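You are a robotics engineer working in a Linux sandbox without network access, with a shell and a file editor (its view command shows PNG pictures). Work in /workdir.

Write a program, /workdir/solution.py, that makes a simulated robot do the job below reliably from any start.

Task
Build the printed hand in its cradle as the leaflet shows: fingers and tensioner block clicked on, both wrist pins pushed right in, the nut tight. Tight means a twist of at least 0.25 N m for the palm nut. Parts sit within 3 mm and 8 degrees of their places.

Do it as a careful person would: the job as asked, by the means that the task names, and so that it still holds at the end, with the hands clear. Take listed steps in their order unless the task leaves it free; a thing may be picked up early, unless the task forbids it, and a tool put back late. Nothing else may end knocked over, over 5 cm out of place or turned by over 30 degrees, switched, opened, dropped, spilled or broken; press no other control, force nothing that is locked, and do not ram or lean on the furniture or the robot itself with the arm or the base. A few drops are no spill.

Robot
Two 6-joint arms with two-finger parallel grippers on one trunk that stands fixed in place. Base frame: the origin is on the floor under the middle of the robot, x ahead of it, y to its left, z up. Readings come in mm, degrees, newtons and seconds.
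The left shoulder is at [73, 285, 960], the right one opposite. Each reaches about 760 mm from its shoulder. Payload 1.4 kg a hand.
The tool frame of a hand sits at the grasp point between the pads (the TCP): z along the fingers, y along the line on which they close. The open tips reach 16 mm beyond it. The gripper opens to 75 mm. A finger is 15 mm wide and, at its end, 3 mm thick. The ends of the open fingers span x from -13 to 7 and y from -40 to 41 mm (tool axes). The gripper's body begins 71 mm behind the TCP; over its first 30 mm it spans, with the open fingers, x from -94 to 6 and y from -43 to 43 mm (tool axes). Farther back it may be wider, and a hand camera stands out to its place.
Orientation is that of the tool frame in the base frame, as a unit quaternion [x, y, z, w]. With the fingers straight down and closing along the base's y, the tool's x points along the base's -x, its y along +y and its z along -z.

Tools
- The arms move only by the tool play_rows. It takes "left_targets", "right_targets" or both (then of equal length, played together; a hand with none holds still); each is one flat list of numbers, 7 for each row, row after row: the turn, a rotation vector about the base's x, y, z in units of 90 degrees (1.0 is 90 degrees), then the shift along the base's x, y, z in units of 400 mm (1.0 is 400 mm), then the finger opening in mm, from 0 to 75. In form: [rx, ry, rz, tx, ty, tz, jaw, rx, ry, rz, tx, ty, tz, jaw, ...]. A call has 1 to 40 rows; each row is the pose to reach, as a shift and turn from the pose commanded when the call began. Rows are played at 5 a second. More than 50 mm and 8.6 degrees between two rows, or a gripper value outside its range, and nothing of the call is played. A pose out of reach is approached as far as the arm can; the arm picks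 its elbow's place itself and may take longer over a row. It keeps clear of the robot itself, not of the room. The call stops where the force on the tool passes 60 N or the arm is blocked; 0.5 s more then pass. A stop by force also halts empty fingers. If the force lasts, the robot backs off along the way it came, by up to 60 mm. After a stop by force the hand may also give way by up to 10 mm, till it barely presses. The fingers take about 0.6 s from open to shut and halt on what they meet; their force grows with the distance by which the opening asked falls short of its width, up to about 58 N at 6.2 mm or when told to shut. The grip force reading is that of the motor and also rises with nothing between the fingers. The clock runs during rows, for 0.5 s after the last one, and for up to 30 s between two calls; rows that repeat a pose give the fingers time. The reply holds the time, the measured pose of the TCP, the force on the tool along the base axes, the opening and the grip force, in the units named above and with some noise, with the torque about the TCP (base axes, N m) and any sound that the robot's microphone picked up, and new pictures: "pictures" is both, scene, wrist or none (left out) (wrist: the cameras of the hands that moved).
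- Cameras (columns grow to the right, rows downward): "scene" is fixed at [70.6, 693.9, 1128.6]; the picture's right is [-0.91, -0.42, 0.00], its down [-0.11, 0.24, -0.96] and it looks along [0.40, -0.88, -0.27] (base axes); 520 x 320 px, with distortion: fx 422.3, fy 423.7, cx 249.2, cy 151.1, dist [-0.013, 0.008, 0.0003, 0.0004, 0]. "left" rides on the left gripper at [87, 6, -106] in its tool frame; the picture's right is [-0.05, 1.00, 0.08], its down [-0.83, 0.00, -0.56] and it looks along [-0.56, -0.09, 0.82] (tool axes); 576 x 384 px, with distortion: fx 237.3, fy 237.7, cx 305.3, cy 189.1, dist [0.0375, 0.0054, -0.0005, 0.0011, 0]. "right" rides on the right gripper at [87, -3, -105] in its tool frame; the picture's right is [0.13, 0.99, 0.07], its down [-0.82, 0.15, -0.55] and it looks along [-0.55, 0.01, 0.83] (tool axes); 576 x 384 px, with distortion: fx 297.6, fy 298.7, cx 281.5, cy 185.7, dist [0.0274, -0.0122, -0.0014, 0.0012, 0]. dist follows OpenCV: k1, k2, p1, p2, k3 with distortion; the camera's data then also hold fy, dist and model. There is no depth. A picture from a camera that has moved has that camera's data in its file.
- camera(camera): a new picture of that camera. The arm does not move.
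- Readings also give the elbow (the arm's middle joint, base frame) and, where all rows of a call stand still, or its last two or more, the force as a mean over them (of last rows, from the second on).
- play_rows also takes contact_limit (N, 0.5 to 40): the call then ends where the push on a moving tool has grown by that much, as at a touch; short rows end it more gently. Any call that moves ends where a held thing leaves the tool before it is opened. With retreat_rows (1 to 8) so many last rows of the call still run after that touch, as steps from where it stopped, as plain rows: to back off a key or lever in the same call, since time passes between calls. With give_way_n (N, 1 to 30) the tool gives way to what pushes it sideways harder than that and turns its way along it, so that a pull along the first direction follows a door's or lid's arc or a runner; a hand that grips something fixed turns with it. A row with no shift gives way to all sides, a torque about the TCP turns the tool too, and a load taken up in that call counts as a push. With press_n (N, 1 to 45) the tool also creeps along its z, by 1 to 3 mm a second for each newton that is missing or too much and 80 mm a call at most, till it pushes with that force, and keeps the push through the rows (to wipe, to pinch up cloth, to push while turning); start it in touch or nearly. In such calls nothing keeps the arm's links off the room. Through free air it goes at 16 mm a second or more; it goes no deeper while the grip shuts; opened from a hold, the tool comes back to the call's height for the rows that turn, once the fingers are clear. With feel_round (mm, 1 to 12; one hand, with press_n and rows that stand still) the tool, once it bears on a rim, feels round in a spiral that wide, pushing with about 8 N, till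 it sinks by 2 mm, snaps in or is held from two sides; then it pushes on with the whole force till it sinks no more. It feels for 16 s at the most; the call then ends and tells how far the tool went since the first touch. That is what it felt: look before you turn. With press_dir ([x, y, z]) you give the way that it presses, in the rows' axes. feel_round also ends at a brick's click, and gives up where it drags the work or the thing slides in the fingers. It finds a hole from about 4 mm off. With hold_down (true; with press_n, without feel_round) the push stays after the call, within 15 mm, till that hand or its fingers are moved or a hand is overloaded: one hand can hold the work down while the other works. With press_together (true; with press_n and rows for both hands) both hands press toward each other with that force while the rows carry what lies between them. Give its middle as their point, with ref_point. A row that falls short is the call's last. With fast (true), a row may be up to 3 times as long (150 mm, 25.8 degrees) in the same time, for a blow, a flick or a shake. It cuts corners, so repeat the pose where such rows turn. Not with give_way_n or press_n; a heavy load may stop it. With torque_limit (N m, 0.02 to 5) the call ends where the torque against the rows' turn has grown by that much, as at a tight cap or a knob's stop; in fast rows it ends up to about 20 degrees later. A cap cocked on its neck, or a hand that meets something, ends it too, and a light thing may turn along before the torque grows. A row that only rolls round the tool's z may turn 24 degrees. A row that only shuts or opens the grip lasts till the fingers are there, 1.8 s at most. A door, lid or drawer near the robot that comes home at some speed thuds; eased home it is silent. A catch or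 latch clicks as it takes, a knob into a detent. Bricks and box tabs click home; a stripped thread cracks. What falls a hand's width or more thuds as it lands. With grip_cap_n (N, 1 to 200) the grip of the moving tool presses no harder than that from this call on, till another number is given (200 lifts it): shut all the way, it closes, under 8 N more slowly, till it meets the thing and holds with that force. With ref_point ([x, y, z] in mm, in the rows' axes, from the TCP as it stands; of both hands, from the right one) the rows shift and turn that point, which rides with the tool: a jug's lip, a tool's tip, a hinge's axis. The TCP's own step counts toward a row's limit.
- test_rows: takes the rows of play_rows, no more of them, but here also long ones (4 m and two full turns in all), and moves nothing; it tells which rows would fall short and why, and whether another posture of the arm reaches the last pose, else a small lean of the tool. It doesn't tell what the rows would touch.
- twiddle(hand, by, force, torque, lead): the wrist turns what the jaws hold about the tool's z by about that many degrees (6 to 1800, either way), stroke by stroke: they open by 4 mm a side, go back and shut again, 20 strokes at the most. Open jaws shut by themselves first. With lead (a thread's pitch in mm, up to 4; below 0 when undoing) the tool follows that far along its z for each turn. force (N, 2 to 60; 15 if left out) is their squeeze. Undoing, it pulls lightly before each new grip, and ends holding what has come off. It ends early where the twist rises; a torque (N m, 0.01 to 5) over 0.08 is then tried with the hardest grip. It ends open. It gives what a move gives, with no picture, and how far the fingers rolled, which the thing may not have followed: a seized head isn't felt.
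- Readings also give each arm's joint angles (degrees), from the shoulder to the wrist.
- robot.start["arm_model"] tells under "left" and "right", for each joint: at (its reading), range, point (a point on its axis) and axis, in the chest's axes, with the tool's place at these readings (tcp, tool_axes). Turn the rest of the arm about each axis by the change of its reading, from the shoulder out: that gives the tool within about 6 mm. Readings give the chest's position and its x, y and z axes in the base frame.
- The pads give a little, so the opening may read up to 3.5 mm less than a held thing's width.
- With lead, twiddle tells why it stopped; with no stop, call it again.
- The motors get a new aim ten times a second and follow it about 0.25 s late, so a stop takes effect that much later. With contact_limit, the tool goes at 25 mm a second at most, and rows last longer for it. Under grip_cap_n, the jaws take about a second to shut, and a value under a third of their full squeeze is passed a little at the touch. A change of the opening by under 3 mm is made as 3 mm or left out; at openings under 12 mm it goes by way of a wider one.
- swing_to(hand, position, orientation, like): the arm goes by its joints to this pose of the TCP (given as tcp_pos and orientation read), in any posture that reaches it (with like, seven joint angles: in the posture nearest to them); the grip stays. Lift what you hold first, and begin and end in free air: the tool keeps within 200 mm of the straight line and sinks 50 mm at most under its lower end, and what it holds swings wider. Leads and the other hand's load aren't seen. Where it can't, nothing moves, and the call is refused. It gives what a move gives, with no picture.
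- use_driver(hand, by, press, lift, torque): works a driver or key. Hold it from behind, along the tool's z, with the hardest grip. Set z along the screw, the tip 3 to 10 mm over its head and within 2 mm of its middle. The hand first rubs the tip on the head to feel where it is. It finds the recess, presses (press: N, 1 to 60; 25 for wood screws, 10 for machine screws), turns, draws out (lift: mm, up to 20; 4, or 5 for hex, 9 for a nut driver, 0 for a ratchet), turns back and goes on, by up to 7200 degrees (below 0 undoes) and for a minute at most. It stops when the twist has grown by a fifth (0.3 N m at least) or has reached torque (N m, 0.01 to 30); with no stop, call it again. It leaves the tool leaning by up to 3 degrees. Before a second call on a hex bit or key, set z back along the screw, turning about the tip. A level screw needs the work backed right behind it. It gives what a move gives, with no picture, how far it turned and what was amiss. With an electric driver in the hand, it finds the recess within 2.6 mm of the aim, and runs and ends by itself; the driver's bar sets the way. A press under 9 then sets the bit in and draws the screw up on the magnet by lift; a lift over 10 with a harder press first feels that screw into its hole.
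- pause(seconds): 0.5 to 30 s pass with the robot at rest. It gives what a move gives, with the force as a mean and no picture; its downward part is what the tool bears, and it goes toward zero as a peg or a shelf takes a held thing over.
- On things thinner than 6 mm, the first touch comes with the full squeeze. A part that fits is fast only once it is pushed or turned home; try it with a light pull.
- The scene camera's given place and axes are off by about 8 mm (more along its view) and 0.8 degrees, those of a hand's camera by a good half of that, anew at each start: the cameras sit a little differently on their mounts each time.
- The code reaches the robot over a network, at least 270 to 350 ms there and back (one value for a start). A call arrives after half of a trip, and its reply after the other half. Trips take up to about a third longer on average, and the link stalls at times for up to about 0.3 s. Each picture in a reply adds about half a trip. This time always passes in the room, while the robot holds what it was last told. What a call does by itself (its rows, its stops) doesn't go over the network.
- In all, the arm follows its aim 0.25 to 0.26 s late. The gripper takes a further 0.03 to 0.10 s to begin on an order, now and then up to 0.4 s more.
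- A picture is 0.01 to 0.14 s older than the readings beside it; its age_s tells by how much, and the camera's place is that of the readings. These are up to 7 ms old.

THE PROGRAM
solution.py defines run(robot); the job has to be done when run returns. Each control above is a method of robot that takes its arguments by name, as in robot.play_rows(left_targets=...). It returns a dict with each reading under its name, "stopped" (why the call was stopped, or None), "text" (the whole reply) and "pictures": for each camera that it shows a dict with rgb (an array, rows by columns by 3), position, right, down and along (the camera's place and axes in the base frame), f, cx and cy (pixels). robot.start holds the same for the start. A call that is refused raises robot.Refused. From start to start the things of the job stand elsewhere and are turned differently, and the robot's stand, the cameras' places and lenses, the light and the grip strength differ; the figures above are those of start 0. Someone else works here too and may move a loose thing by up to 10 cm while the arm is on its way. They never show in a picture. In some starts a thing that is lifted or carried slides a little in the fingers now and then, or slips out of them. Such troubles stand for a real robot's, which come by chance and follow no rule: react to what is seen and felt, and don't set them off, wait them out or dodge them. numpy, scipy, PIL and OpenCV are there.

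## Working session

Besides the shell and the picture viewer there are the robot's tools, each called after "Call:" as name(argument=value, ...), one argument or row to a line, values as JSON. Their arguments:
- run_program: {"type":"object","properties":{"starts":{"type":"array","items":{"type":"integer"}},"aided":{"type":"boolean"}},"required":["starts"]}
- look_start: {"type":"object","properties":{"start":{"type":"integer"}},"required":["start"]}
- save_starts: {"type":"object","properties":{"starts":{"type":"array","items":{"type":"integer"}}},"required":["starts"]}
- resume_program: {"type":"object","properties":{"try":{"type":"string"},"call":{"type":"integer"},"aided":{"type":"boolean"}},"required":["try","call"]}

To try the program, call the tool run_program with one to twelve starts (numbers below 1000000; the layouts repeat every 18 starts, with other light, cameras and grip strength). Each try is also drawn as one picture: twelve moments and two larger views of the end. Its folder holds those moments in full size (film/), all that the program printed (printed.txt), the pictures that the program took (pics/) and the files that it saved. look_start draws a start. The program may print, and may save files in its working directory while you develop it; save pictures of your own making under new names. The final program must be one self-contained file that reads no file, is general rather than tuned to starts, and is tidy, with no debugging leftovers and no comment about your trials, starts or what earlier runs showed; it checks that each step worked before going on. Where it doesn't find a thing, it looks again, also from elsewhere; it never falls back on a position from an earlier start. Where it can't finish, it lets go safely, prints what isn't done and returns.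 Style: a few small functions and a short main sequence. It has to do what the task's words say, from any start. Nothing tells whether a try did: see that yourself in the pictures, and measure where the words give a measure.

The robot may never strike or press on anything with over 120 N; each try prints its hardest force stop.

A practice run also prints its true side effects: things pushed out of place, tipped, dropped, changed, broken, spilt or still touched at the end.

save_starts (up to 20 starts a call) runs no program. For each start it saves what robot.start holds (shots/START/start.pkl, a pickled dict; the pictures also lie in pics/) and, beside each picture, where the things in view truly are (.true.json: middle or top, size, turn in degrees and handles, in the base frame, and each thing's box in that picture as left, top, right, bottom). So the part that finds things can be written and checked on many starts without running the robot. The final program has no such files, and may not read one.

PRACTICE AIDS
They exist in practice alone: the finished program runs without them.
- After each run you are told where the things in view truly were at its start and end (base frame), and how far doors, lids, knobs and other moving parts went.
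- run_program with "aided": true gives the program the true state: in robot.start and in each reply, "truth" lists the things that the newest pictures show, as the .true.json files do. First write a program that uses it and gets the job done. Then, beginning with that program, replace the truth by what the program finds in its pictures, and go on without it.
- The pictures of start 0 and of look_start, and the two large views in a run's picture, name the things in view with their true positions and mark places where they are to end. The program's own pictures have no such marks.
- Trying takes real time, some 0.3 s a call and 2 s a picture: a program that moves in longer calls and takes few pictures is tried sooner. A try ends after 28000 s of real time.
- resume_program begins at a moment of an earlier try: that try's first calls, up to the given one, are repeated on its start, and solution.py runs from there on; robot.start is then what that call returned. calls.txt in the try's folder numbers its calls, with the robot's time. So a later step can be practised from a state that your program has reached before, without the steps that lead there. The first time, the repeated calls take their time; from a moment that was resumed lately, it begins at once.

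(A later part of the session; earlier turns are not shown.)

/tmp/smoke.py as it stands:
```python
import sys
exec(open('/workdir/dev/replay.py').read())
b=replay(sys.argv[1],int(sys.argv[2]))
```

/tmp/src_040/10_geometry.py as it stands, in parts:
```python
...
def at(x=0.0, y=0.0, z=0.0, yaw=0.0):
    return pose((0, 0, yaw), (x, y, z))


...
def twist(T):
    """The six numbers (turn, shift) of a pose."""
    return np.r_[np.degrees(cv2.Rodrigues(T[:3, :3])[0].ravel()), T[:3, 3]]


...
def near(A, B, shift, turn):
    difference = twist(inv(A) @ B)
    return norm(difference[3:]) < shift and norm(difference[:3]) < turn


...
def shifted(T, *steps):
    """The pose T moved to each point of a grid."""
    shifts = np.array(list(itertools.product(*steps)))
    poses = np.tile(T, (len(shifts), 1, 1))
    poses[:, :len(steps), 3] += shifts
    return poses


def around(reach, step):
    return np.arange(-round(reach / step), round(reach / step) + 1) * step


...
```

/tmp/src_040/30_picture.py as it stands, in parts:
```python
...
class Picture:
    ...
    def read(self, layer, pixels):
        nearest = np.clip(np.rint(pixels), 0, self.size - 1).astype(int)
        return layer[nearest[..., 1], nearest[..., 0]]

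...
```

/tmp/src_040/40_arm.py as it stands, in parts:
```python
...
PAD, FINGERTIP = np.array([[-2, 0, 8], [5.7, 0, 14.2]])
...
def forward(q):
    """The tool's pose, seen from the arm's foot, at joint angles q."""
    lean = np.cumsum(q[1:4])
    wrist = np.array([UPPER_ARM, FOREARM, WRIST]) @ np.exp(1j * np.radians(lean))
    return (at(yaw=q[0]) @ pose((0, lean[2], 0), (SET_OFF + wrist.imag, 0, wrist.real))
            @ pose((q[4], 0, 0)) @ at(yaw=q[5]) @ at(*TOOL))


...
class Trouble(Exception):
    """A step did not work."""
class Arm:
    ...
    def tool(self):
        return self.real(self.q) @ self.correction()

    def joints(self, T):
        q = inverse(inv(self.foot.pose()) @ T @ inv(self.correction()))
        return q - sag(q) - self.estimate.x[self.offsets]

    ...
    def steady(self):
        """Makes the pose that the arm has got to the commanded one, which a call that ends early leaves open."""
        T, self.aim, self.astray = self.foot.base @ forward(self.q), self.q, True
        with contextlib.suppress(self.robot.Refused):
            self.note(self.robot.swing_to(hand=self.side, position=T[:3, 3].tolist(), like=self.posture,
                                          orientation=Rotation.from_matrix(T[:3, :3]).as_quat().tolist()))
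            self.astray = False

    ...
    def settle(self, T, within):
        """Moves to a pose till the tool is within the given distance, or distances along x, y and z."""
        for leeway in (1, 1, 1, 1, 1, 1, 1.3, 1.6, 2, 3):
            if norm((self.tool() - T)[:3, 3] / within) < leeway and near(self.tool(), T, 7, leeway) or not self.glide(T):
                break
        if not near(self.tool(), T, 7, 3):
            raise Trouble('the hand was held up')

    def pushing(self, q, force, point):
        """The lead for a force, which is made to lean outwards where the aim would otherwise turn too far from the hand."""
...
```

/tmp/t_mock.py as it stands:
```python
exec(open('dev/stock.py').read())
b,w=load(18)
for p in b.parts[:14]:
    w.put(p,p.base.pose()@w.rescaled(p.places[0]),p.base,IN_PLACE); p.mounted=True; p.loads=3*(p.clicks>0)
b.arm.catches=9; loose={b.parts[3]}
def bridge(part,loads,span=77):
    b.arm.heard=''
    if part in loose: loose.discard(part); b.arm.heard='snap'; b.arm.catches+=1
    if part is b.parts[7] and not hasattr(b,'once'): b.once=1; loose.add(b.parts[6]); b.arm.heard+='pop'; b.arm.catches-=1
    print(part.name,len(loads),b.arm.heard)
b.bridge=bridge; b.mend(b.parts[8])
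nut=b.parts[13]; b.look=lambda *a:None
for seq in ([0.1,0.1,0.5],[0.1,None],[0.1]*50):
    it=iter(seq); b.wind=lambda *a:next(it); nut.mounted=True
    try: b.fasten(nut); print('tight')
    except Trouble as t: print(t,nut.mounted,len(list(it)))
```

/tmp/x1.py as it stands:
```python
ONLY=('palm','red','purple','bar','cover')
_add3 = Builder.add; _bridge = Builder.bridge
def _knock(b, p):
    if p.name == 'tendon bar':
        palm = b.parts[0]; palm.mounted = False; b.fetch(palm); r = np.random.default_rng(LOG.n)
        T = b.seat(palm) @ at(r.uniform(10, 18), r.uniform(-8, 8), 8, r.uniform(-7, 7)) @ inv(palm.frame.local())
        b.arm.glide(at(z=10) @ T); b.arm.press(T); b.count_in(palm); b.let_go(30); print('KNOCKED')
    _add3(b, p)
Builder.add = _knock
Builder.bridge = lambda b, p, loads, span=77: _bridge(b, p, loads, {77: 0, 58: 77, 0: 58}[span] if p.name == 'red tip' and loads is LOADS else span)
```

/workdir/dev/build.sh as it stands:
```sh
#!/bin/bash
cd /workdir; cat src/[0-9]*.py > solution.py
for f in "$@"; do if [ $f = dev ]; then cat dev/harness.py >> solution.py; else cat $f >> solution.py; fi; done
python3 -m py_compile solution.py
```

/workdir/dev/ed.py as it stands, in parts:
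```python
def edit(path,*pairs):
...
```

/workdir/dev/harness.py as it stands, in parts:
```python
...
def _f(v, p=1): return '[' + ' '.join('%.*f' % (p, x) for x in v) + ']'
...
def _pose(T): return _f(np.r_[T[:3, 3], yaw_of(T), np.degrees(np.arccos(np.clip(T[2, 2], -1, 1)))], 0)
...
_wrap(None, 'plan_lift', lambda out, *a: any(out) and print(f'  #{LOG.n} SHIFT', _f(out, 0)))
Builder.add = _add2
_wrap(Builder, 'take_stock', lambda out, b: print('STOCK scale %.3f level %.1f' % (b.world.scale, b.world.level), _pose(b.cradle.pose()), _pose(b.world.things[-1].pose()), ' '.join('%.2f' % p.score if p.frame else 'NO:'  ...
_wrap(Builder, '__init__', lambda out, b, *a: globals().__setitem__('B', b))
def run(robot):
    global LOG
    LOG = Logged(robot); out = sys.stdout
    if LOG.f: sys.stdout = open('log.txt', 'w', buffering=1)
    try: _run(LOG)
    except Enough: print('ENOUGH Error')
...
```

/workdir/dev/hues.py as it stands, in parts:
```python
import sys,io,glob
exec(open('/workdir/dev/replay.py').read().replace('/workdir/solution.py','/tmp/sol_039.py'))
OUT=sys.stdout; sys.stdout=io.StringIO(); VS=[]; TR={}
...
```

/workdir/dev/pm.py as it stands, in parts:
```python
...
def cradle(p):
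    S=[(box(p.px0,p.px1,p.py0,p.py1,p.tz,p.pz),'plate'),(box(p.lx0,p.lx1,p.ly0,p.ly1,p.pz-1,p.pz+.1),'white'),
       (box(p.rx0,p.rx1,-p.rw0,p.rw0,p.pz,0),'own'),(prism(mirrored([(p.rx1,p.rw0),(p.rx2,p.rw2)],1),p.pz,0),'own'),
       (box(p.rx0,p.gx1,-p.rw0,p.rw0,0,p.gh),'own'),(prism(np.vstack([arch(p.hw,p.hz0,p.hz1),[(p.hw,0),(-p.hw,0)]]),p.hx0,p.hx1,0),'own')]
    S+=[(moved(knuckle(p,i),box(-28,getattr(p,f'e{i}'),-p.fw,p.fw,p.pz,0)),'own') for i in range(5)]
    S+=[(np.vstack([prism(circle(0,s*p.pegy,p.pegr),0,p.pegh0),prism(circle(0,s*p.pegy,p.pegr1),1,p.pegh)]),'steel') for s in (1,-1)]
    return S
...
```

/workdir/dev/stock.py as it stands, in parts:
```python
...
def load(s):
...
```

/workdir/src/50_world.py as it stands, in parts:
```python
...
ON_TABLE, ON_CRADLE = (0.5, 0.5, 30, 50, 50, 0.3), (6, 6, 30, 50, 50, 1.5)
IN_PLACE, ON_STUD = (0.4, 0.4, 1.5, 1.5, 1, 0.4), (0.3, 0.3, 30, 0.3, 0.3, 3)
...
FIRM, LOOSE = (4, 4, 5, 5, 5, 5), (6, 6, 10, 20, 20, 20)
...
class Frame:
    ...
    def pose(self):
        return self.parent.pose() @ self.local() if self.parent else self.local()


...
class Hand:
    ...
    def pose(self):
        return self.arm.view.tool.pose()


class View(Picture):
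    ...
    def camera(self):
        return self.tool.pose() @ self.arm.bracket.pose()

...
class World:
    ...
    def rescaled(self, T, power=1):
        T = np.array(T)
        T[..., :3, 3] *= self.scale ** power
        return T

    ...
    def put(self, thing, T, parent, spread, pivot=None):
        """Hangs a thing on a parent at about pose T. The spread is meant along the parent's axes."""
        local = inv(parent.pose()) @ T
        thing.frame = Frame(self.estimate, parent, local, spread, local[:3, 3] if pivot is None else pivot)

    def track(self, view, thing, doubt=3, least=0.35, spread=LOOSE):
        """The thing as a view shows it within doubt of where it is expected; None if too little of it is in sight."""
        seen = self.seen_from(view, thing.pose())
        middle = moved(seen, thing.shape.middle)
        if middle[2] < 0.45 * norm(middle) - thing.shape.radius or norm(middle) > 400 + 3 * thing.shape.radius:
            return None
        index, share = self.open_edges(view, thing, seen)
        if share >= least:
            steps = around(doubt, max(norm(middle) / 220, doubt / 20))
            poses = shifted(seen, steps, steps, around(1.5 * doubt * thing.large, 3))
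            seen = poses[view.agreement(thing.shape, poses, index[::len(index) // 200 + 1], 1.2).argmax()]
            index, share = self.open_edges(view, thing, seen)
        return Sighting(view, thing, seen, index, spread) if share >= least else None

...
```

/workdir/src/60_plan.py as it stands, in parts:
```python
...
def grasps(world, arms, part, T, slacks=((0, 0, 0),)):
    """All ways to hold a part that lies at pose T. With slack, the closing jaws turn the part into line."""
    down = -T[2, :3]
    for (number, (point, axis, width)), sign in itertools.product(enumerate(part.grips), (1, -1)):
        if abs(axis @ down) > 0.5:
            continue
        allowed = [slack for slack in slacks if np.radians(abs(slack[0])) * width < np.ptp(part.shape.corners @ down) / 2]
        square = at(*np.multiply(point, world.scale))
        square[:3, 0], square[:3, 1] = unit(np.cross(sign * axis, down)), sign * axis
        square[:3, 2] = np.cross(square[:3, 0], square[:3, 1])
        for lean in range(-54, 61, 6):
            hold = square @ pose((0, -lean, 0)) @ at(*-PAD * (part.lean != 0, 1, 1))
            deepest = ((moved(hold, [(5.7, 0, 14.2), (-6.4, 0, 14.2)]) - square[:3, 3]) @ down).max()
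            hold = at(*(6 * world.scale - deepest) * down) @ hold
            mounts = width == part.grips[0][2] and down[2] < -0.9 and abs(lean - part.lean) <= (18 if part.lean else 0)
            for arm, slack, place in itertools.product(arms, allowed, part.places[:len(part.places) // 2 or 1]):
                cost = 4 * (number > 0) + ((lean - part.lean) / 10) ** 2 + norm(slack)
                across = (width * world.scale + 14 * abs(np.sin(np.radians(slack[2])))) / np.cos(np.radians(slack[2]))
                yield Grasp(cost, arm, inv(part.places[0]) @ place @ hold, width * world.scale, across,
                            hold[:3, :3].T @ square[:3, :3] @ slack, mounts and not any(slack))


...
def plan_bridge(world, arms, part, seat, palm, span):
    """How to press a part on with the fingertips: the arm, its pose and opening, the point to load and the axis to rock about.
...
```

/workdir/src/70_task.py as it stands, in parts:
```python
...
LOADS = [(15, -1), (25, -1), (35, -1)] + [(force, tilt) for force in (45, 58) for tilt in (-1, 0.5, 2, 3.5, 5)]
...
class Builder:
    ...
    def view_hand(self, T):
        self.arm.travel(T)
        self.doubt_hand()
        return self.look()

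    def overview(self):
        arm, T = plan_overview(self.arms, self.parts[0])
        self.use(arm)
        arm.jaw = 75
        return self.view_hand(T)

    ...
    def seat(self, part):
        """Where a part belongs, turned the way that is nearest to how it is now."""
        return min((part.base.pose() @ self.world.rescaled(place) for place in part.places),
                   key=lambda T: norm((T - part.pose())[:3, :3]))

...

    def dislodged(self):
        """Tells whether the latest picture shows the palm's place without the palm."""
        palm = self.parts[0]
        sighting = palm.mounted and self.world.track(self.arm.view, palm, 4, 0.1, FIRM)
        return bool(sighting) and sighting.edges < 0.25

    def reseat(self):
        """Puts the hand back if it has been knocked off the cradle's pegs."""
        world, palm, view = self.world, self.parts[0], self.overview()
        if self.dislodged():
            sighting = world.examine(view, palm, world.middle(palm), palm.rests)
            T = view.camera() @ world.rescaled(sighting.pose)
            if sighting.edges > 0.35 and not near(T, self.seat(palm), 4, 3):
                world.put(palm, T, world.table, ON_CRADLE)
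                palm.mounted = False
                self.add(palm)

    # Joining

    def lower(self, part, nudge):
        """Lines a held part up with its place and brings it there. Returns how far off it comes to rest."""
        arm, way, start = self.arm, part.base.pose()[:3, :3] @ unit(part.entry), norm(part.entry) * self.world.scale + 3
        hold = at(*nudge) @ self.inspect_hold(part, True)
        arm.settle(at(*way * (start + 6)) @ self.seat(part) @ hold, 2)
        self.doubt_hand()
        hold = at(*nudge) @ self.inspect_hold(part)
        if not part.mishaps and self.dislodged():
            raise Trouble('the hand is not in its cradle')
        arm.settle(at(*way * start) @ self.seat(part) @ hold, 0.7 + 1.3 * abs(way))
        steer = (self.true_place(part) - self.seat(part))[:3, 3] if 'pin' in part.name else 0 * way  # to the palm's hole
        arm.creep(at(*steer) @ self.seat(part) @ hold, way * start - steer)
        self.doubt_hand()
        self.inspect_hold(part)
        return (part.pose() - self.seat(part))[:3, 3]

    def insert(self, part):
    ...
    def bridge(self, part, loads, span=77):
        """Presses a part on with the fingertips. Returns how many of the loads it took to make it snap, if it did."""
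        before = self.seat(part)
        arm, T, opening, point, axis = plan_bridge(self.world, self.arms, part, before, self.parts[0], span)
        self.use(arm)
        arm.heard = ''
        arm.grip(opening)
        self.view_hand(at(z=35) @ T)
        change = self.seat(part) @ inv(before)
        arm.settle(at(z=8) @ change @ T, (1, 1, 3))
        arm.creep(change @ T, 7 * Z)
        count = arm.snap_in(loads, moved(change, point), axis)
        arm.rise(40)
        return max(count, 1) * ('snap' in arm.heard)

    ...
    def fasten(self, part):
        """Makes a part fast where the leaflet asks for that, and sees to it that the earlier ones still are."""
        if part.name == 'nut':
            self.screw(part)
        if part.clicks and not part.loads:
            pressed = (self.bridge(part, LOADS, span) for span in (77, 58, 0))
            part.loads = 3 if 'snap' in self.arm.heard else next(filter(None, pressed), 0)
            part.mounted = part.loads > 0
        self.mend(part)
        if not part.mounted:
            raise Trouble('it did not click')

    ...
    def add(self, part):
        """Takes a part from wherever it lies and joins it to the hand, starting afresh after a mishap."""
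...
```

```bash
cat /tmp/oa.txt /tmp/ob.txt | cut -c10- | head -90
```

```text
144 108 bridge narrow 0.65 wide 0.65 [0.0 -0.3 0.2 0.2 0.7 1.7] [(486, -255, 782, -83, 0)] 0.2s
144 179 bridge narrow 0.65 wide 0.65 [0.0 -0.1 -0.0 -0.4 -0.0 1.8] [(486, -256, 782, -83, 0)] 0.3s
144 253 bridge narrow -1.00 [(486, -255, 782, -84, 0)] 0.0s
144 276 bridge narrow 0.72 wide 0.72 [0.2 -0.0 -0.6 0.6 0.1 2.0] [(486, -255, 782, -84, 0)] 0.2s
144 303 overview narrow 0.61 wide 0.61 [0.4 -0.4 0.4 -0.7 -0.4 1.4] [(486, -256, 782, -83, 0)] 0.2s
144 365 bridge narrow 0.68 wide 0.69 [-0.0 -0.2 0.9 0.0 0.2 1.8] [(486, -255, 782, -82, 0)] 0.2s
144 417 overview narrow 0.26 wide 0.64 [0.2 2.6 -0.6 9.2 -2.2 8.7] [(497, -256, 788, -84, 3)] 0.2s
144 452 overview narrow 0.24 wide 0.63 [0.2 2.6 -1.4 7.9 -1.3 8.7] [(496, -256, 788, -85, 3)] 0.3s
144 572 overview narrow 0.63 wide 0.64 [-0.5 2.6 -4.8 -1.0 4.7 9.3] [(487, -252, 789, -88, 3)] 0.2s
129 119 bridge narrow 0.59 wide 0.59 [-0.0 -0.3 -0.1 -0.5 -0.2 1.3] [(367, -344, 768, -94, 0)] 0.2s
129 186 bridge narrow 0.66 wide 0.65 [-1.3 -0.3 0.4 0.4 0.4 1.8] [(367, -344, 768, -93, 0)] 0.2s
129 209 bridge narrow 0.39 wide 0.56 [0.0 2.9 2.9 3.0 -3.8 8.4] [(370, -348, 773, -91, 4)] 0.2s
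129 231 bridge narrow 0.43 wide 0.62 [0.3 4.3 3.2 0.8 -5.3 8.3] [(368, -349, 773, -91, 5)] 0.2s
129 247 bridge narrow 0.34 wide 0.57 [0.3 4.5 3.3 1.1 -6.4 7.9] [(369, -350, 773, -91, 5)] 0.2s
129 260 bridge narrow 0.34 wide 0.56 [0.3 4.9 2.9 0.7 -6.9 8.0] [(369, -350, 773, -91, 5)] 0.2s
129 272 bridge narrow 0.30 wide 0.59 [0.1 4.4 4.8 -1.6 -6.0 8.9] [(365, -349, 773, -89, 6)] 0.2s
129 291 bridge narrow 0.33 wide 0.56 [0.4 4.5 4.5 -3.1 -6.1 8.7] [(364, -349, 773, -89, 6)] 0.2s
129 306 bridge narrow 0.25 wide 0.53 [0.7 4.7 5.5 -3.7 -6.8 8.4] [(364, -349, 773, -89, 6)] 0.2s
129 330 bridge narrow 0.09 wide 0.47 [-0.1 2.8 7.9 -4.1 -3.7 9.7] [(362, -346, 773, -86, 6)] 0.2s
138 190 bridge narrow 0.60 wide 0.59 [-0.1 0.1 -0.7 0.3 1.5 1.9] [(486, -101, 782, -85, 0)] 0.2s
138 281 bridge narrow -1.00 [(486, -101, 782, -85, 0)] 0.0s
138 306 bridge narrow 0.51 wide 0.53 [0.4 1.8 0.2 7.8 -0.7 7.3] [(495, -101, 787, -84, 3)] 0.2s
138 331 bridge narrow 0.48 wide 0.48 [0.3 0.7 1.0 7.2 2.8 6.5] [(492, -98, 787, -82, 3)] 0.2s
138 363 overview narrow 0.11 wide 0.61 [0.1 3.4 0.4 5.4 12.3 8.5] [(491, -88, 787, -84, 3)] 0.2s
138 415 bridge narrow -1.00 [(484, -91, 787, -84, 4)] 0.0s
138 445 bridge narrow 0.46 wide 0.46 [0.4 0.5 0.5 -1.6 10.3 7.6] [(483, -91, 787, -84, 4)] 0.3s
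138 470 bridge narrow 0.38 wide 0.40 [0.8 0.2 3.2 -3.9 8.4 6.8] [(481, -90, 788, -83, 4)] 0.2s
138 498 overview narrow 0.02 wide 0.47 [-1.8 3.2 5.3 1.4 10.3 6.8] [(486, -88, 787, -79, 6)] 0.2s
126 113 bridge narrow 0.63 wide 0.63 [0.2 -0.1 -0.2 -0.4 0.2 1.8] [(486, -256, 782, -83, 0)] 0.2s
126 178 bridge narrow 0.62 wide 0.62 [0.0 -0.1 0.1 -0.5 -0.1 1.5] [(486, -256, 782, -83, 0)] 0.2s
126 250 bridge narrow -1.00 [(486, -255, 782, -84, 0)] 0.0s
126 273 bridge narrow 0.65 wide 0.65 [-0.1 -0.3 -0.0 0.4 0.0 1.1] [(486, -255, 782, -83, 0)] 0.2s
126 311 overview narrow 0.60 wide 0.60 [0.1 -0.4 -0.1 -0.8 0.0 1.6] [(486, -255, 782, -83, 0)] 0.2s
126 363 bridge narrow 0.65 wide 0.65 [-0.0 -0.3 0.2 -0.2 -0.0 1.5] [(486, -256, 782, -83, 0)] 0.2s
126 416 overview narrow 0.15 wide 0.59 [0.7 2.6 -5.3 6.2 -0.2 8.6] [(495, -257, 788, -89, 3)] 0.2s
126 519 overview narrow 0.09 wide 0.60 [-4.3 0.5 -13.1 13.6 -1.6 7.1] [(503, -260, 787, -97, 5)] 0.2s
126 560 overview narrow 0.07 wide 0.59 [-4.0 0.4 -12.2 19.9 -2.2 6.4] [(509, -259, 786, -96, 4)] 0.2s
```

```bash
ps aux | grep r3.py | head; cat /tmp/bash_jobs.1000/e2fc4519a912/rc; ls -la /workdir/runs/040_start138/log.pkl; grep -c . /tmp/sol_040.py; grep -n "def view_hand" /tmp/sol_040.py
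```

```text
agent     5008  0.0  0.0   4320  2620 ?        S    15:14   0:00 grep r3.py
0
-rw-r--r-- 1 agent agent 116858479 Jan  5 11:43 /workdir/runs/040_start138/log.pkl
1617
1475:    def view_hand(self, T):
```

```bash
grep 040 /tmp/ob.txt | cut -c10- | head -60
```

```text
138 176 bridge narrow 0.64 wide 0.64 [0.3 -0.6 -0.6 0.2 -0.4 1.5] [(485, -101, 782, -85, 0)] 0.2s
138 275 bridge narrow 0.67 wide 0.67 [0.2 -0.3 0.0 0.6 -0.6 1.3] [(486, -101, 782, -84, 0)] 0.2s
138 422 bridge narrow 0.68 wide 0.68 [0.2 -0.5 -0.8 0.3 -0.5 1.5] [(486, -101, 782, -85, 0)] 0.2s
138 491 bridge narrow 0.66 wide 0.69 [0.3 -0.6 -0.8 0.1 -1.1 1.8] [(486, -101, 782, -85, 0)] 0.2s
138 592 bridge narrow 0.60 wide 0.60 [0.1 -0.2 -0.9 0.1 0.5 1.5] [(486, -101, 782, -85, 0)] 0.2s
138 615 bridge narrow 0.62 wide 0.62 [-0.1 -0.1 -0.9 0.7 0.4 1.4] [(486, -101, 782, -85, 0)] 0.2s
138 688 bridge narrow 0.60 wide 0.60 [0.2 -0.3 -0.6 0.4 0.8 1.8] [(486, -101, 782, -85, 0)] 0.2s
138 711 bridge narrow 0.62 wide 0.62 [0.1 -0.1 0.2 -0.0 1.1 1.8] [(485, -101, 782, -84, 0)] 0.2s
138 786 bridge narrow 0.61 wide 0.61 [-0.1 -0.1 -1.2 -0.1 0.1 1.4] [(486, -101, 782, -85, 0)] 0.2s
138 809 bridge narrow 0.61 wide 0.61 [-0.0 -0.0 0.8 0.7 1.2 1.5] [(485, -100, 782, -83, 0)] 0.2s
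138 892 bridge narrow 0.60 wide 0.60 [-0.3 -0.3 0.4 0.3 0.0 1.0] [(486, -100, 782, -84, 0)] 0.2s
138 955 bridge narrow 0.63 wide 0.63 [0.3 -0.3 0.0 -0.1 1.0 1.7] [(486, -100, 782, -84, 0)] 0.2s
138 1373 drive_home narrow 0.59 wide 0.59 [0.4 0.0 -0.8 0.8 0.2 0.8] [(486, -101, 782, -85, 0)] 0.2s
138 1431 drive_home narrow 0.61 wide 0.61 [0.5 0.1 -0.2 1.2 -0.3 0.8] [(486, -101, 782, -85, 0)] 0.2s
138 1433 tap narrow 0.56 [(486, -101, 782, -85, 0)] 0.0s
138 1445 drive_home narrow 0.61 wide 0.61 [0.5 -0.0 -0.2 1.2 -0.1 0.7] [(486, -101, 782, -85, 0)] 0.2s
138 1476 bridge narrow 0.56 wide 0.56 [0.4 -0.2 -0.4 0.8 -0.2 0.8] [(486, -101, 782, -85, 0)] 0.2s
138 1485 drive_home narrow 0.61 wide 0.61 [0.4 0.0 -0.2 0.8 -0.4 1.2] [(486, -101, 782, -85, 0)] 0.2s
138 1491 tap narrow 0.54 [(486, -101, 782, -85, 0)] 0.0s
138 1506 drive_home narrow 0.60 wide 0.60 [0.5 -0.0 -0.2 1.1 -0.3 0.9] [(486, -101, 782, -85, 0)] 0.2s
```

```bash
cd /workdir && cat dev/stock.py | cut -c1-220; cat dev/t_all.py | cut -c1-220; cat dev/ed.py; ls shots | tr '\n' ' '
```

```text
# offline: rebuild a Builder from data/stock{S}.p (no pictures)
import sys,pickle,json
exec(compile(open('solution.py').read(),'solution.py','exec'))
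def load(s):
    global LOG
    L=pickle.load(open(f'runs/007_start{s}/log.pkl','rb'))
    class LOG: start=L[0]; n=0; truth=None
    b=Builder(LOG); w=b.world; D=pickle.load(open(f'data/stock{s}.p','rb'))
    w.estimate.x[:]=D['x'][:len(w.estimate.x)]
    w.things.append(Thing('leaflet','white',[(prism([(0,0),(155,277),(155,0)],-218,218,1)/w.scale,'own')],6))
    for t,T in zip(w.things,D['poses']):
        if T is not None: w.put(t,T,w.table,ON_TABLE)
    return b,w
def why(b,p,only=True):
  w=b.world
  for T in (b.cradle.pose()@w.rescaled(p.places[0]),p.pose()):
    for g in grasps(w,b.arms,p,T):
      if g.mounts or not only:
        P=tool_pose(g,T)
        if g.arm.strain(P)<1e9: print(g.arm.side,round(g.cost,1),g.arm.joints(P).round(),g.arm.strain(P).round(1),round(clearance(w,g.arm,P,g.width+4,p,T),1),round(clearance(w,g.arm,P,g.width+12,p,T),1),twist(g.hold)[3:]
    print()
def built(b,n):
    w=b.world
    for p in b.parts[:n]: w.put(p,b.cradle.pose()@w.rescaled(p.places[0]),b.cradle.frame,IN_PLACE)
def blockers(b,p,n=6,gap=8,slacks=None):
    w=b.world; T=p.pose(); out=[]
    slacks=slacks or [(r,0,y) for r in (-24,-12,0,12,24) for y in (-20,0,20)]
    for g in grasps(w,b.arms,p,T,slacks):
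        P=tool_pose(g,T); st=g.arm.strain(P)
        if st<1e9: out.append((clearance(w,g.arm,P,g.width+gap,p,T),st,g,P))
    out.sort(key=lambda o:-o[0]); things=w.things
    for c,st,g,P in out[:n]:
        w.things=[]; who=[('table/trunk',round(clearance(w,g.arm,P,g.width+gap,p,T),1))]
        for t in things:
            w.things=[t]; r=clearance(w,g.arm,P,g.width+gap,p,T)
            if r<min(1,who[0][1]-.06): who.append((t.name,round(r,1)))
        w.things=things
        print('  ',g.arm.side,'w%.0f'%g.width,g.slack,'z',P[:3,2].round(2),'x',P[:3,0].round(2),'st %.0f'%st,g.arm.joints(P).round(),[(a,float(x)) for a,x in who])
exec(open('dev/stock.py').read())
import io; OUT=sys.stdout; sys.stdout=io.StringIO()
for s in map(int,sys.argv[1:]):
    b,w=load(s); out=[]
    for p in b.parts:
        seq=''
        try:
            for k in range(4):
                if not p.frame: seq='?'; g=mountings(w,b.arms,p)[0]; break
                g,relay=plan(w,b.arms,p,b.cradle); seq+='%s%.0f'%(g.arm.side[0],g.cost)+'DRAG'*(not g.width)
                g.arm.tool=lambda:p.pose()@g.hold; g.arm.opening=g.width; sh=plan_lift(w,g.arm,p); del g.arm.tool
                seq+='~%s'%_f(g.slack,0)*int(any(g.slack))+'^%.0f'%norm(sh[:2])*int(any(sh))
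                if relay is None: break
                w.put(p,relay,w.table,ON_TABLE)
        except Trouble as t: seq+='FAIL'
        w.put(p,p.base.pose()@w.rescaled(p.places[0]),p.base,IN_PLACE)
        if p.clicks:
            arm,T,o,*a=plan_bridge(w,b.arms,p,p.pose(),b.parts[0],77)
            seq+='/%s%.0f,%.0f'%(arm.side[0].upper(),arm.strain(T),np.degrees(np.arccos(-T[2,2])))
        if p.name=='cuff':
            arm,T=plan_overview(b.arms,b.parts[0]); seq+='/O%s%.0f,%.0f,%.0f'%(arm.side[0].upper(),arm.strain(T),np.degrees(np.arccos(-T[2,2])),T[0,0])
        if p.name=='nut': seq+='/%d'%(7*len(plan_stroke(g.arm,p.pose()@at(z=7))))
        out.append(seq)
    print(s,*out,flush=True,file=OUT)
def edit(path,*pairs):
    path='/workdir/'+path; s=open(path).read()
    for old,new in pairs:
        if isinstance(old,tuple):
            a=s.index(old[0]); b=s.index(old[1],a) if old[1] else len(s); s=s[:a]+new+s[b:]
        else:
            assert s.count(old)==1,(path,old,s.count(old)); s=s.replace(old,new)
    open(path,'w').write(s)
0 1 10 11 12 13 14 15 16 17 2 3 4 5 6 7 8 9 
```

```bash
cd /workdir && dev/build.sh dev && ls data/stock*.p | tr -d 'a-z./' | tr '\n' ' '; cat > /tmp/t_force.py <<'EOF'
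exec(open('dev/stock.py').read())
import io; OUT=sys.stdout; sys.stdout=io.StringIO()
def most(arm,T):
    q=arm.joints(T)
    for f in range(58,10,-3):
        a=arm.pushing(q,-f*Z,FINGERTIP)
        if norm(twist(inv(forward(q))@forward(q+a))[:3])<28.3: break
    return f
for s in map(int,sys.argv[1:]):
    b,w=load(s); out=[]
    for p in b.parts:
        w.put(p,p.base.pose()@w.rescaled(p.places[0]),p.base,IN_PLACE)
        if p.clicks:
            r=[]
            for span in (77,58,0):
                try: arm,T,o,*a=plan_bridge(w,b.arms,p,p.pose(),b.parts[0],span); r.append('%s%d'%(arm.side[0],most(arm,T)))
                except Trouble: r.append('-')
            if any(x[1:]!='58' for x in r[:1]): out.append(p.name[0]+p.name.split()[-1][0]+':'+','.join(r))
    print(s,_pose(b.cradle.pose()),*out,flush=True,file=OUT)
EOF
python3 /tmp/t_force.py 18 19 20 21 22 23 > /tmp/oa.txt & python3 /tmp/t_force.py 24 25 26 29 30 32; wait; cat /tmp/oa.txt
```

```text
18 19 20 21 22 23 24 25 26 29 30 32 24 [505 -247 766 3 0] yt:r49,r55,r49 rt:r49,r55,r58
25 [436 237 766 -4 0]
26 [390 -281 754 3 0]
29 [502 148 754 -6 0] gt:l43,l43,l46 yt:l43,l40,l34 ot:l40,l46,l37 rt:l55,l58,l49
30 [461 -114 764 6 0] rl:l46,l43,r58 ot:r49,r46,r37 rt:l34,l34,r46
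32 [457 211 759 -2 0]
18 [462 -270 763 7 0]
19 [378 -289 759 7 0]
20 [343 -350 766 -3 0]
21 [344 -353 750 -4 0]
22 [420 -349 753 -1 0]
23 [424 -322 752 3 0]
```

```bash
cd /workdir && cat > /tmp/e1.py <<'EOF'
import sys; sys.path.insert(0,'/workdir/dev')
from ed import edit
edit('src/40_arm.py',
("""                break
        if not near(self.tool(), T, 7, 3):""","""                break
        self.astray |= leeway > 1
        if not near(self.tool(), T, 7, 3):"""),
('''"""Makes the pose that the arm has got to the commanded one, which a call that ends early leaves open."""''',
 '''"""Makes the pose that the arm has got to the commanded one, which a call that falls short leaves open."""'''))
edit('src/50_world.py',
("def track(self, view, thing, doubt=3, least=0.35, spread=LOOSE):","def track(self, view, thing, doubt=3, least=0.35, spread=LOOSE, turns=(0,)):"),
("""            steps = around(doubt, max(norm(middle) / 220, doubt / 20))
            poses = shifted(seen, steps, steps, around(1.5 * doubt * thing.large, 3))
""","""            steps, depths = around(doubt, max(norm(middle) / 220, doubt / 16)), around(min(1.5 * doubt, 18) * thing.large, 3)
            poses = np.vstack([shifted(seen @ at(yaw=turn), steps, steps, depths) for turn in turns])
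"""))
edit('src/70_task.py',
(("    def dislodged(self):","    # Joining"),'''    def dislodged(self):
        """Yields the palm's pose if the latest picture shows it off the cradle's pegs."""
        world, view, palm = self.world, self.arm.view, self.parts[0]
        sighting = palm.mounted and world.track(view, palm, 20, 0.25, turns=around(16, 4))
        if sighting and sighting.edges > 0.4:
            T = view.camera() @ world.rescaled(sighting.pose)
            if not near(T, self.seat(palm), 5.5 + 5 * view.stretch, 6):
                yield T

    def check_cradle(self, part):
        if len(part.mishaps) < 3 and list(self.dislodged()):
            raise Trouble('the hand is not in its cradle')

    def reseat(self):
        """Puts the hand back if it has been knocked off the cradle's pegs."""
        palm = self.parts[0]
        self.overview()
        for T in self.dislodged():
            self.world.put(palm, T, self.world.table, ON_CRADLE)
            palm.mounted = False
            self.add(palm)

'''),
("""        if not part.mishaps and self.dislodged():
            raise Trouble('the hand is not in its cradle')
""","""        self.check_cradle(part)
"""),
("""        self.view_hand(at(z=35) @ T)
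        change""","""        self.view_hand(at(z=35) @ T)
        self.check_cradle(part)
        change"""),
("""            pressed = (self.bridge(part, LOADS, span) for span in (77, 58, 0))
""","""            spans = (77, 58, 0) if part.colour == 'red' else (77, 58)  # only beside the others can't a finger tip the hand
            pressed = (self.bridge(part, LOADS, span) for span in spans)
"""))
edit('dev/harness.py',("Builder.add = _add2\n","""Builder.add = _add2
_dis = Builder.dislodged
def _dis2(b):
    out = list(_dis(b)); p = b.parts[0]; s = p.mounted and p.seen
    if s: print(f'  #{LOG.n} SEAT {len(out)} e={s.edges:.2f} st={s.view.stretch:.2f}', _f(twist(inv(b.seat(p)) @ s.view.camera() @ b.world.rescaled(s.pose))))
    return out
Builder.dislodged = _dis2
"""))
EOF
python3 /tmp/e1.py; sed -n '/^def near/,/^$/p;/^def around/,/^$/p;/^def shifted/,/^$/p' src/10_geometry.py; grep -h "SHIFT" runs/041_*/log.txt | head; sed -n '/PLAN purple tip/,/FAST purple tip/p' runs/041_start126/log.txt | grep -v "press\|hold w" | cut -c1-170 | head -24;  sed -n '/PLAN purple tip/,/FAST purple tip/p' runs/041_start144/log.txt | grep -v "press\|hold w" | cut -c1-170 | head -14
```

```text
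def near(A, B, shift, turn):
    difference = twist(inv(A) @ B)
    return norm(difference[3:]) < shift and norm(difference[:3]) < turn

def shifted(T, *steps):
    """The pose T moved to each point of a grid."""
    shifts = np.array(list(itertools.product(*steps)))
    poses = np.tile(T, (len(shifts), 1, 1))
    poses[:, :len(steps), 3] += shifts
    return poses

def around(reach, step):
    return np.arange(-round(reach / step), round(reach / step) + 1) * step

  #321 SHIFT [10 0 2]
#289 t=71 PLAN purple tip at [622 -176 743 -103 0] right cost 32 w 40 lean 30 slack[0 0 -23] relay [361 -51 743 -45 0]
  #292 confirm True e=0.57 c=0.28 lat 0.4 ray 0.3 rot 0.4 | true [-1.7 0.2 -1.1] 121 0
  #295 confirm True e=0.45 c=0.08 lat 0.3 ray 0.2 rot 0.7 | true [-1.6 -0.0 -1.1] 121 0
purple tip: a finger came down on something
  #309 confirm True e=0.59 c=0.23 lat 0.1 ray 1.0 rot 1.0 | true [-1.8 0.0 -1.1] 121 0
  #309 find purple tip 1v 0.23 [622 -176 743 -102 0] | true [-1.8 -0.0 -1.1] 121 0
#311 t=75 PLAN purple tip at [622 -176 743 -102 0] right cost 42 w 16 lean 18 slack[24 0 34] relay [379 -69 743 135 0]
  #313 confirm True e=0.51 c=0.46 lat 0.2 ray -0.1 rot 1.2 | true [-1.4 0.0 -1.1] 121 0
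  #317 confirm True e=0.48 c=0.14 lat 0.2 ray -0.6 rot 0.5 | true [-1.3 0.3 -1.1] 121 0
  #321 SHIFT [10 0 2]
#331 t=77 PLAN purple tip at [379 -69 743 135 0] right cost 2 w 16 lean 13  
  #334 confirm True e=0.65 c=0.85 lat 2.3 ray -1.1 rot 1.3 | true [-0.4 1.0 -1.1] 1 0
  #337 confirm True e=0.72 c=0.86 lat 0.4 ray -0.5 rot 1.4 | true [0.1 1.1 -1.0] 1 0
  #353 LOWER purple tip [-0.1 0.3 -0.1 0.3 -0.2 1.1] base [0.2 0.7 -0.4 0.5 0.2 0.3]
  #360 RESULT purple tip e=0.67 c=0.74 lat 0.7 ray -2.7 rot 0.4 [-0.0 0.0 0.3 0.8 0.2 0.1] | true [-0.6 0.4 1.6] -83 0
  #360 BRIDGE right [62] [14 44 71 56 9 46]
    #373 play_rows F=[-2.2, 0.5, 35.7] w=61.4 heard: snap
  #375 BRIDGED purple tip 6/13 snap
  #375 FAST purple tip True real=641
#288 t=77 PLAN purple tip at [622 -176 743 -103 1] right cost 32 w 40 lean 30 slack[0 0 -23] relay [361 -51 743 -45 0]
  #291 confirm True e=0.60 c=0.14 lat 0.1 ray 0.2 rot 1.0 | true [-1.2 0.2 -0.9] 121 0
  #294 confirm True e=0.57 c=0.07 lat 0.3 ray 0.9 rot 1.3 | true [-1.6 -0.0 -1.0] 121 0
purple tip: the grip missed
  #301 confirm False e=0.12 c=0.00 lat 9.1 ray 2.8 rot 1.1 | true [24.4 -6.0 -1.0] 94 0
  #301 find purple tip 1v 0.44 [655 -186 743 -131 0] | true [-2.3 0.9 -1.1] 94 0
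#303 t=80 PLAN purple tip at [654 -186 743 -131 0] right cost 24 w 40 lean 24 slack[-11 0 5] relay [517 -469 743 -120 0]
  #305 confirm True e=0.61 c=0.89 lat 0.4 ray 1.2 rot 3.9 | true [-1.8 0.2 -1.2] 94 0
  #308 confirm True e=0.55 c=0.87 lat 0.4 ray -0.2 rot 1.2 | true [-1.5 -0.2 -1.2] 94 0
#324 t=82 PLAN purple tip at [517 -469 743 -120 0] right cost 2 w 16 lean 12  
  #327 confirm True e=0.73 c=0.85 lat 4.1 ray 2.0 rot 1.4 | true [-1.3 0.9 -1.1] 102 0
  #330 confirm True e=0.77 c=0.80 lat 0.3 ray -1.1 rot 1.7 | true [-0.8 1.0 -1.0] 102 0
  #355 LOWER purple tip [-0.2 0.2 -0.1 0.3 -0.3 0.6] base [0.4 0.4 -0.6 0.5 0.3 0.5]
  #362 RESULT purple tip e=0.70 c=0.75 lat 0.9 ray -1.8 rot 1.2 [-0.1 0.1 0.5 0.8 -0.0 0.0] | true [-0.7 0.9 0.4] -82 0
```

```bash
cd /workdir && cat > /tmp/e2.py <<'EOF'
import sys; sys.path.insert(0,'/workdir/dev')
from ed import edit
edit('src/60_plan.py',
("""        allowed = [slack for slack in slacks if np.radians(abs(slack[0])) * width < np.ptp(part.shape.corners @ down) / 2]
""",""),
("""        for lean in range(-54, 61, 6):
""","""        faces = np.ptp(part.shape.corners @ square[:3, 2::-1], axis=0)
        allowed = [slack for slack in slacks if all(np.radians(np.abs(slack)) * width < faces / 2)]
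        for lean in range(-54, 61, 6):
"""))
EOF
python3 /tmp/e2.py; dev/build.sh dev; (python3 dev/t_all.py 18 19 20 21 22 23 > /tmp/oa.txt 2>&1 & python3 dev/t_all.py 24 25 26 29 30 32; wait; cat /tmp/oa.txt) | sed 's#/[A-Z0-9,-]*##g'; grep -A3 "PLAN cover" runs/041_start156/log.txt | cut -c1-160 | head -5
```

```text
24 l3r4 r4 r10r4 ? r6r4 r0r2 r10r5 r5 r6 r0r5 ? ? r7 l0r1 l29r3 r10r2 r6r2 r2
25 l10 l4 l9l3 l3 l3 l18 l9l3 r12l3 r0l3 l7l3 l0l2 l3 l5 r0l1 l13l4 l4 l6l2 l4
26 r4r2 r14 r4 r13r2 r0r2 r0r2 r0r2 r5 l6r2 l0r2 r3r2 r3 r5 r1 r8r2 r2 r3r2 r2
29 l3 l5 r0l5 r0l5 l0l4 r0l3 l9 r0l13 r0l13 r6l8 l32~[10 0 -7]l3 r0l2 l10 l2 l12l2 r9l7 r59l2 l10
30 l3r8r4 r4 r0r4 r4 r0r4 r3 r6 r0r7 r0r9 r9 r4 r2r2 l29~[12 0 16]r5 l6r3 l0r5 l1r2 l0r12 r6
32 ? r0l1 r0l1 r0l1 r9l1 l1 r1l1 l2 l0l2 l2 l6l1 ? l5 l1 l2 l5 l2 l9
18 r3 r8r2 r3 r0r2 r4 r0r2 r9 r5 r12 l0r3 r42~[24 0 34]^10r2 r3 r5 r16r2 l8r3 r8 r4 r2
19 l3r4 ? r2r2 r8 r2 r10 r2 r4r2 l2r2 r0r2 r2 r5r3 r5 r1 r6 r14 r22~[12 0 1]r2 r4
20 r7 r6r2 r3 r2 l0r2 r3 r0r2 l0r2 r2 r2 r6DRAGr5 r4 r5 r1 r2 r2 r2 r2
21 r6 r3 r2 r2 r3 r2 r2 r2 r0r2 r2 r9r2 r9DRAGr6r3 r5 r1 l10r2 r2 r5 ?
22 r2 r4r2 r2 r0r2 r2 r0r2 r2 r1r2 r3 r3 r2 r14 r5 r1 r9 r2 r10r2 r3
23 r5 r0r1 r1 r2 r6 r14r1 l0r1 r0r1 r1 r2 r5r1 r3 r5 r1 l14r2 l0r2 r3 r2
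#539 t=122 PLAN cover at [666 143 744 122 1] left cost 29 w 50 lean 36 slack[12 0 16] relay [336 80 744 0 0]
  #545 confirm True e=0.80 c=0.50 lat 0.3 ray 0.3 rot 0.4 | true [0.6 -1.8 0.1] 32 0
  #548 confirm True e=0.64 c=0.25 lat 2.5 ray 1.2 rot 0.1 | true [-2.0 -0.8 0.0] 32 0
  #553 hold w=49.7 e=0.61 c=0.32 lat 3.2 ray -1.8 rot 2.2 [0.7 1.4 0.9 -3.2 -0.8 -1.7] | true [2.9 3.1 -5.1] 11 0
--
```

```bash
cd /workdir && (timeout 500 python3 /tmp/smoke.py 041_start156 440 2>&1 | tail -32 | cut -c1-150) ; timeout 60 python3 /tmp/t_mock.py 2>&1 | tail -4 | cut -c1-150
```

```text
    #320 play_rows F=[0.8, 0.0, 20.4] w=15.1 heard: snap
  #325 find green link 3v 0.00 NOT FOUND 
  #332 find green link 3v 0.00 NOT FOUND 
Traceback (most recent call last):
  File "solution.py", line 1977, in _add2
    try: return _add(b, p)
                ~~~~^^^^^^
  File "solution.py", line 1873, in add
    self.fetch(part)
    ~~~~~~~~~~^^^^^^
  File "solution.py", line 1612, in fetch
    self.locate(part, spot)
    ~~~~~~~~~~~^^^^^^^^^^^^
  File "solution.py", line 1472, in locate
    or self.search(part, spot, [SECOND_LOOK, FIRST_LOOK])):
       ~~~~~~~~~~~^^^^^^^^^^^^^^^^^^^^^^^^^^^^^^^^^^^^^^^
  File "solution.py", line 1466, in search
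    return any(self.pick_out(part, views) or self.look_closer(part, views) for views in surveys)
  File "solution.py", line 1466, in <genexpr>
    return any(self.pick_out(part, views) or self.look_closer(part, views) for views in surveys)
                                                                                        ^^^^^^^
  File "solution.py", line 1465, in <genexpr>
    surveys = (self.survey(arm, stations) for arm in self.nearest_arms(spot) for stations in rounds)
               ~~~~~~~~~~~^^^^^^^^^^^^^^^
  File "solution.py", line 1406, in survey
    views.append(arm.photograph())
                 ~~~~~~~~~~~~~~^^
  File "solution.py", line 532, in photograph
    self.view = View(self, self.robot.camera(camera=self.side)['pictures'][self.side], self.opening)
                           ~~~~~~~~~~~~~~~~~~~~~~~~~~~~~~~~~~~~~~~~~~~~~~~^^^^^^^^^^^
KeyError: 'left'
ENOUGH Error
  #0 FAST nut True real=1
tight
it missed the thread False 0
it missed the thread False 36
```

```bash
cd /workdir && dev/build.sh dev /tmp/x1.py && (timeout 550 python3 /tmp/smoke.py 041_start156 460 2>&1 | grep -v "hold w\|confirm\|press" | tail -32 | cut -c1-150); dev/build.sh dev; tail -3 solution.py; wc -l solution.py
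```

```text
  #237 BRIDGE right [59] [34 55 52 71 26 66]
  #241 SEAT 0 e=0.65 st=0.04 [0.1 -0.2 -1.0 -0.5 0.7 1.5]
    #253 play_rows F=[-6.1, -4.7, 42.1] w=58.6 heard: snap
  #255 BRIDGED purple link 5/13 snap
  #255 FAST purple link True real=63
#255 t=64 PLAN red tip at [273 -192 744 -70 0] right cost 8 w 16 lean 30  
  #273 SEAT 0 e=0.66 st=0.23 [0.5 -0.2 -0.5 0.0 0.6 1.5]
  #280 LOWER red tip [0.0 -0.2 0.1 1.6 0.0 0.6] base [-0.3 -0.1 0.3 0.8 -0.2 0.1]
    #282 play_rows F=[4.7, 2.4, 19.7] w=15.1 heard: snap
  #287 RESULT red tip e=0.60 c=0.64 lat 0.4 ray -0.0 rot 1.6 [0.1 0.2 -0.2 0.1 -0.0 -0.0] | true [0.4 -0.2 -0.2] -83 0
  #287 FAST red tip True real=67
#287 t=68 PLAN purple tip at [446 -231 744 -56 1] right cost 3 w 16 lean 24  
  #303 SEAT 0 e=0.71 st=0.10 [0.2 -0.2 -0.4 -0.1 -0.0 1.4]
  #318 LOWER purple tip [-0.2 -0.7 0.4 0.2 -0.1 1.1] base [0.2 0.2 -0.6 0.6 0.1 0.5]
    #320 play_rows F=[0.8, 0.0, 20.4] w=15.1 heard: snap
  #325 RESULT purple tip e=0.75 c=0.59 lat 0.4 ray -2.8 rot 2.4 [-0.0 0.2 0.6 -0.1 -0.2 -0.0] | true [0.5 0.2 -0.3] -85 0
  #325 FAST purple tip True real=72
#325 t=73 PLAN palm at [462 -113 763 6 0] right cost 2 w 14 lean 6  
KNOCKED
#341 t=76 PLAN tendon bar at [268 106 744 -1 0] left cost 2 w 46 lean -0  relay [370 80 744 -15 0]
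#363 t=78 PLAN tendon bar at [370 80 744 -15 0] right cost 3 w 46 lean 18  
  #382 SEAT 1 e=0.61 st=0.00 [0.5 3.1 4.2 9.4 -3.5 8.3]
tendon bar: the hand is not in its cradle
  #391 find tendon bar 1v 0.36 [429 -300 744 1 0] | true [-0.3 0.2 -0.8] -90 0
  #393 SEAT 1 e=0.60 st=0.00 [0.3 2.6 3.8 9.3 -3.1 7.8]
#393 t=85 PLAN palm at [472 -116 770 10 3] right cost 3 w 14 lean 9  
  #427 LOWER palm [0.1 -0.3 0.1 0.2 0.5 1.2] base 
  #432 RESULT palm e=0.63 c=0.83 lat 1.9 ray -0.5 rot 0.4 [0.4 -0.2 0.2 0.8 -0.2 0.3] | true [-0.3 -0.4 1.3] -84 0
  #432 FAST palm True real=91
#432 t=92 PLAN tendon bar at [429 -300 744 1 0] right cost 18 w 46 lean 11  
  #446 SEAT 0 e=0.65 st=0.00 [0.2 -0.2 0.0 0.0 -0.2 1.4]
  #457 LOWER tendon bar [-0.2 0.0 -0.0 -1.5 -0.8 8.7] base [0.1 -0.2 0.1 0.1 0.1 0.5]
    except Enough: print('ENOUGH Error')
    except Exception: traceback.print_exc(file=sys.stdout)
    finally: sys.stdout = out
2004 solution.py
```

```bash
cd /workdir && rm -rf /tmp/src_042 && cp -r src /tmp/src_042 && cp solution.py /tmp/sol_042.py; df -h /workdir | tail -1
```

```text
/dev/vda        252G   23G   60G  28% /
```

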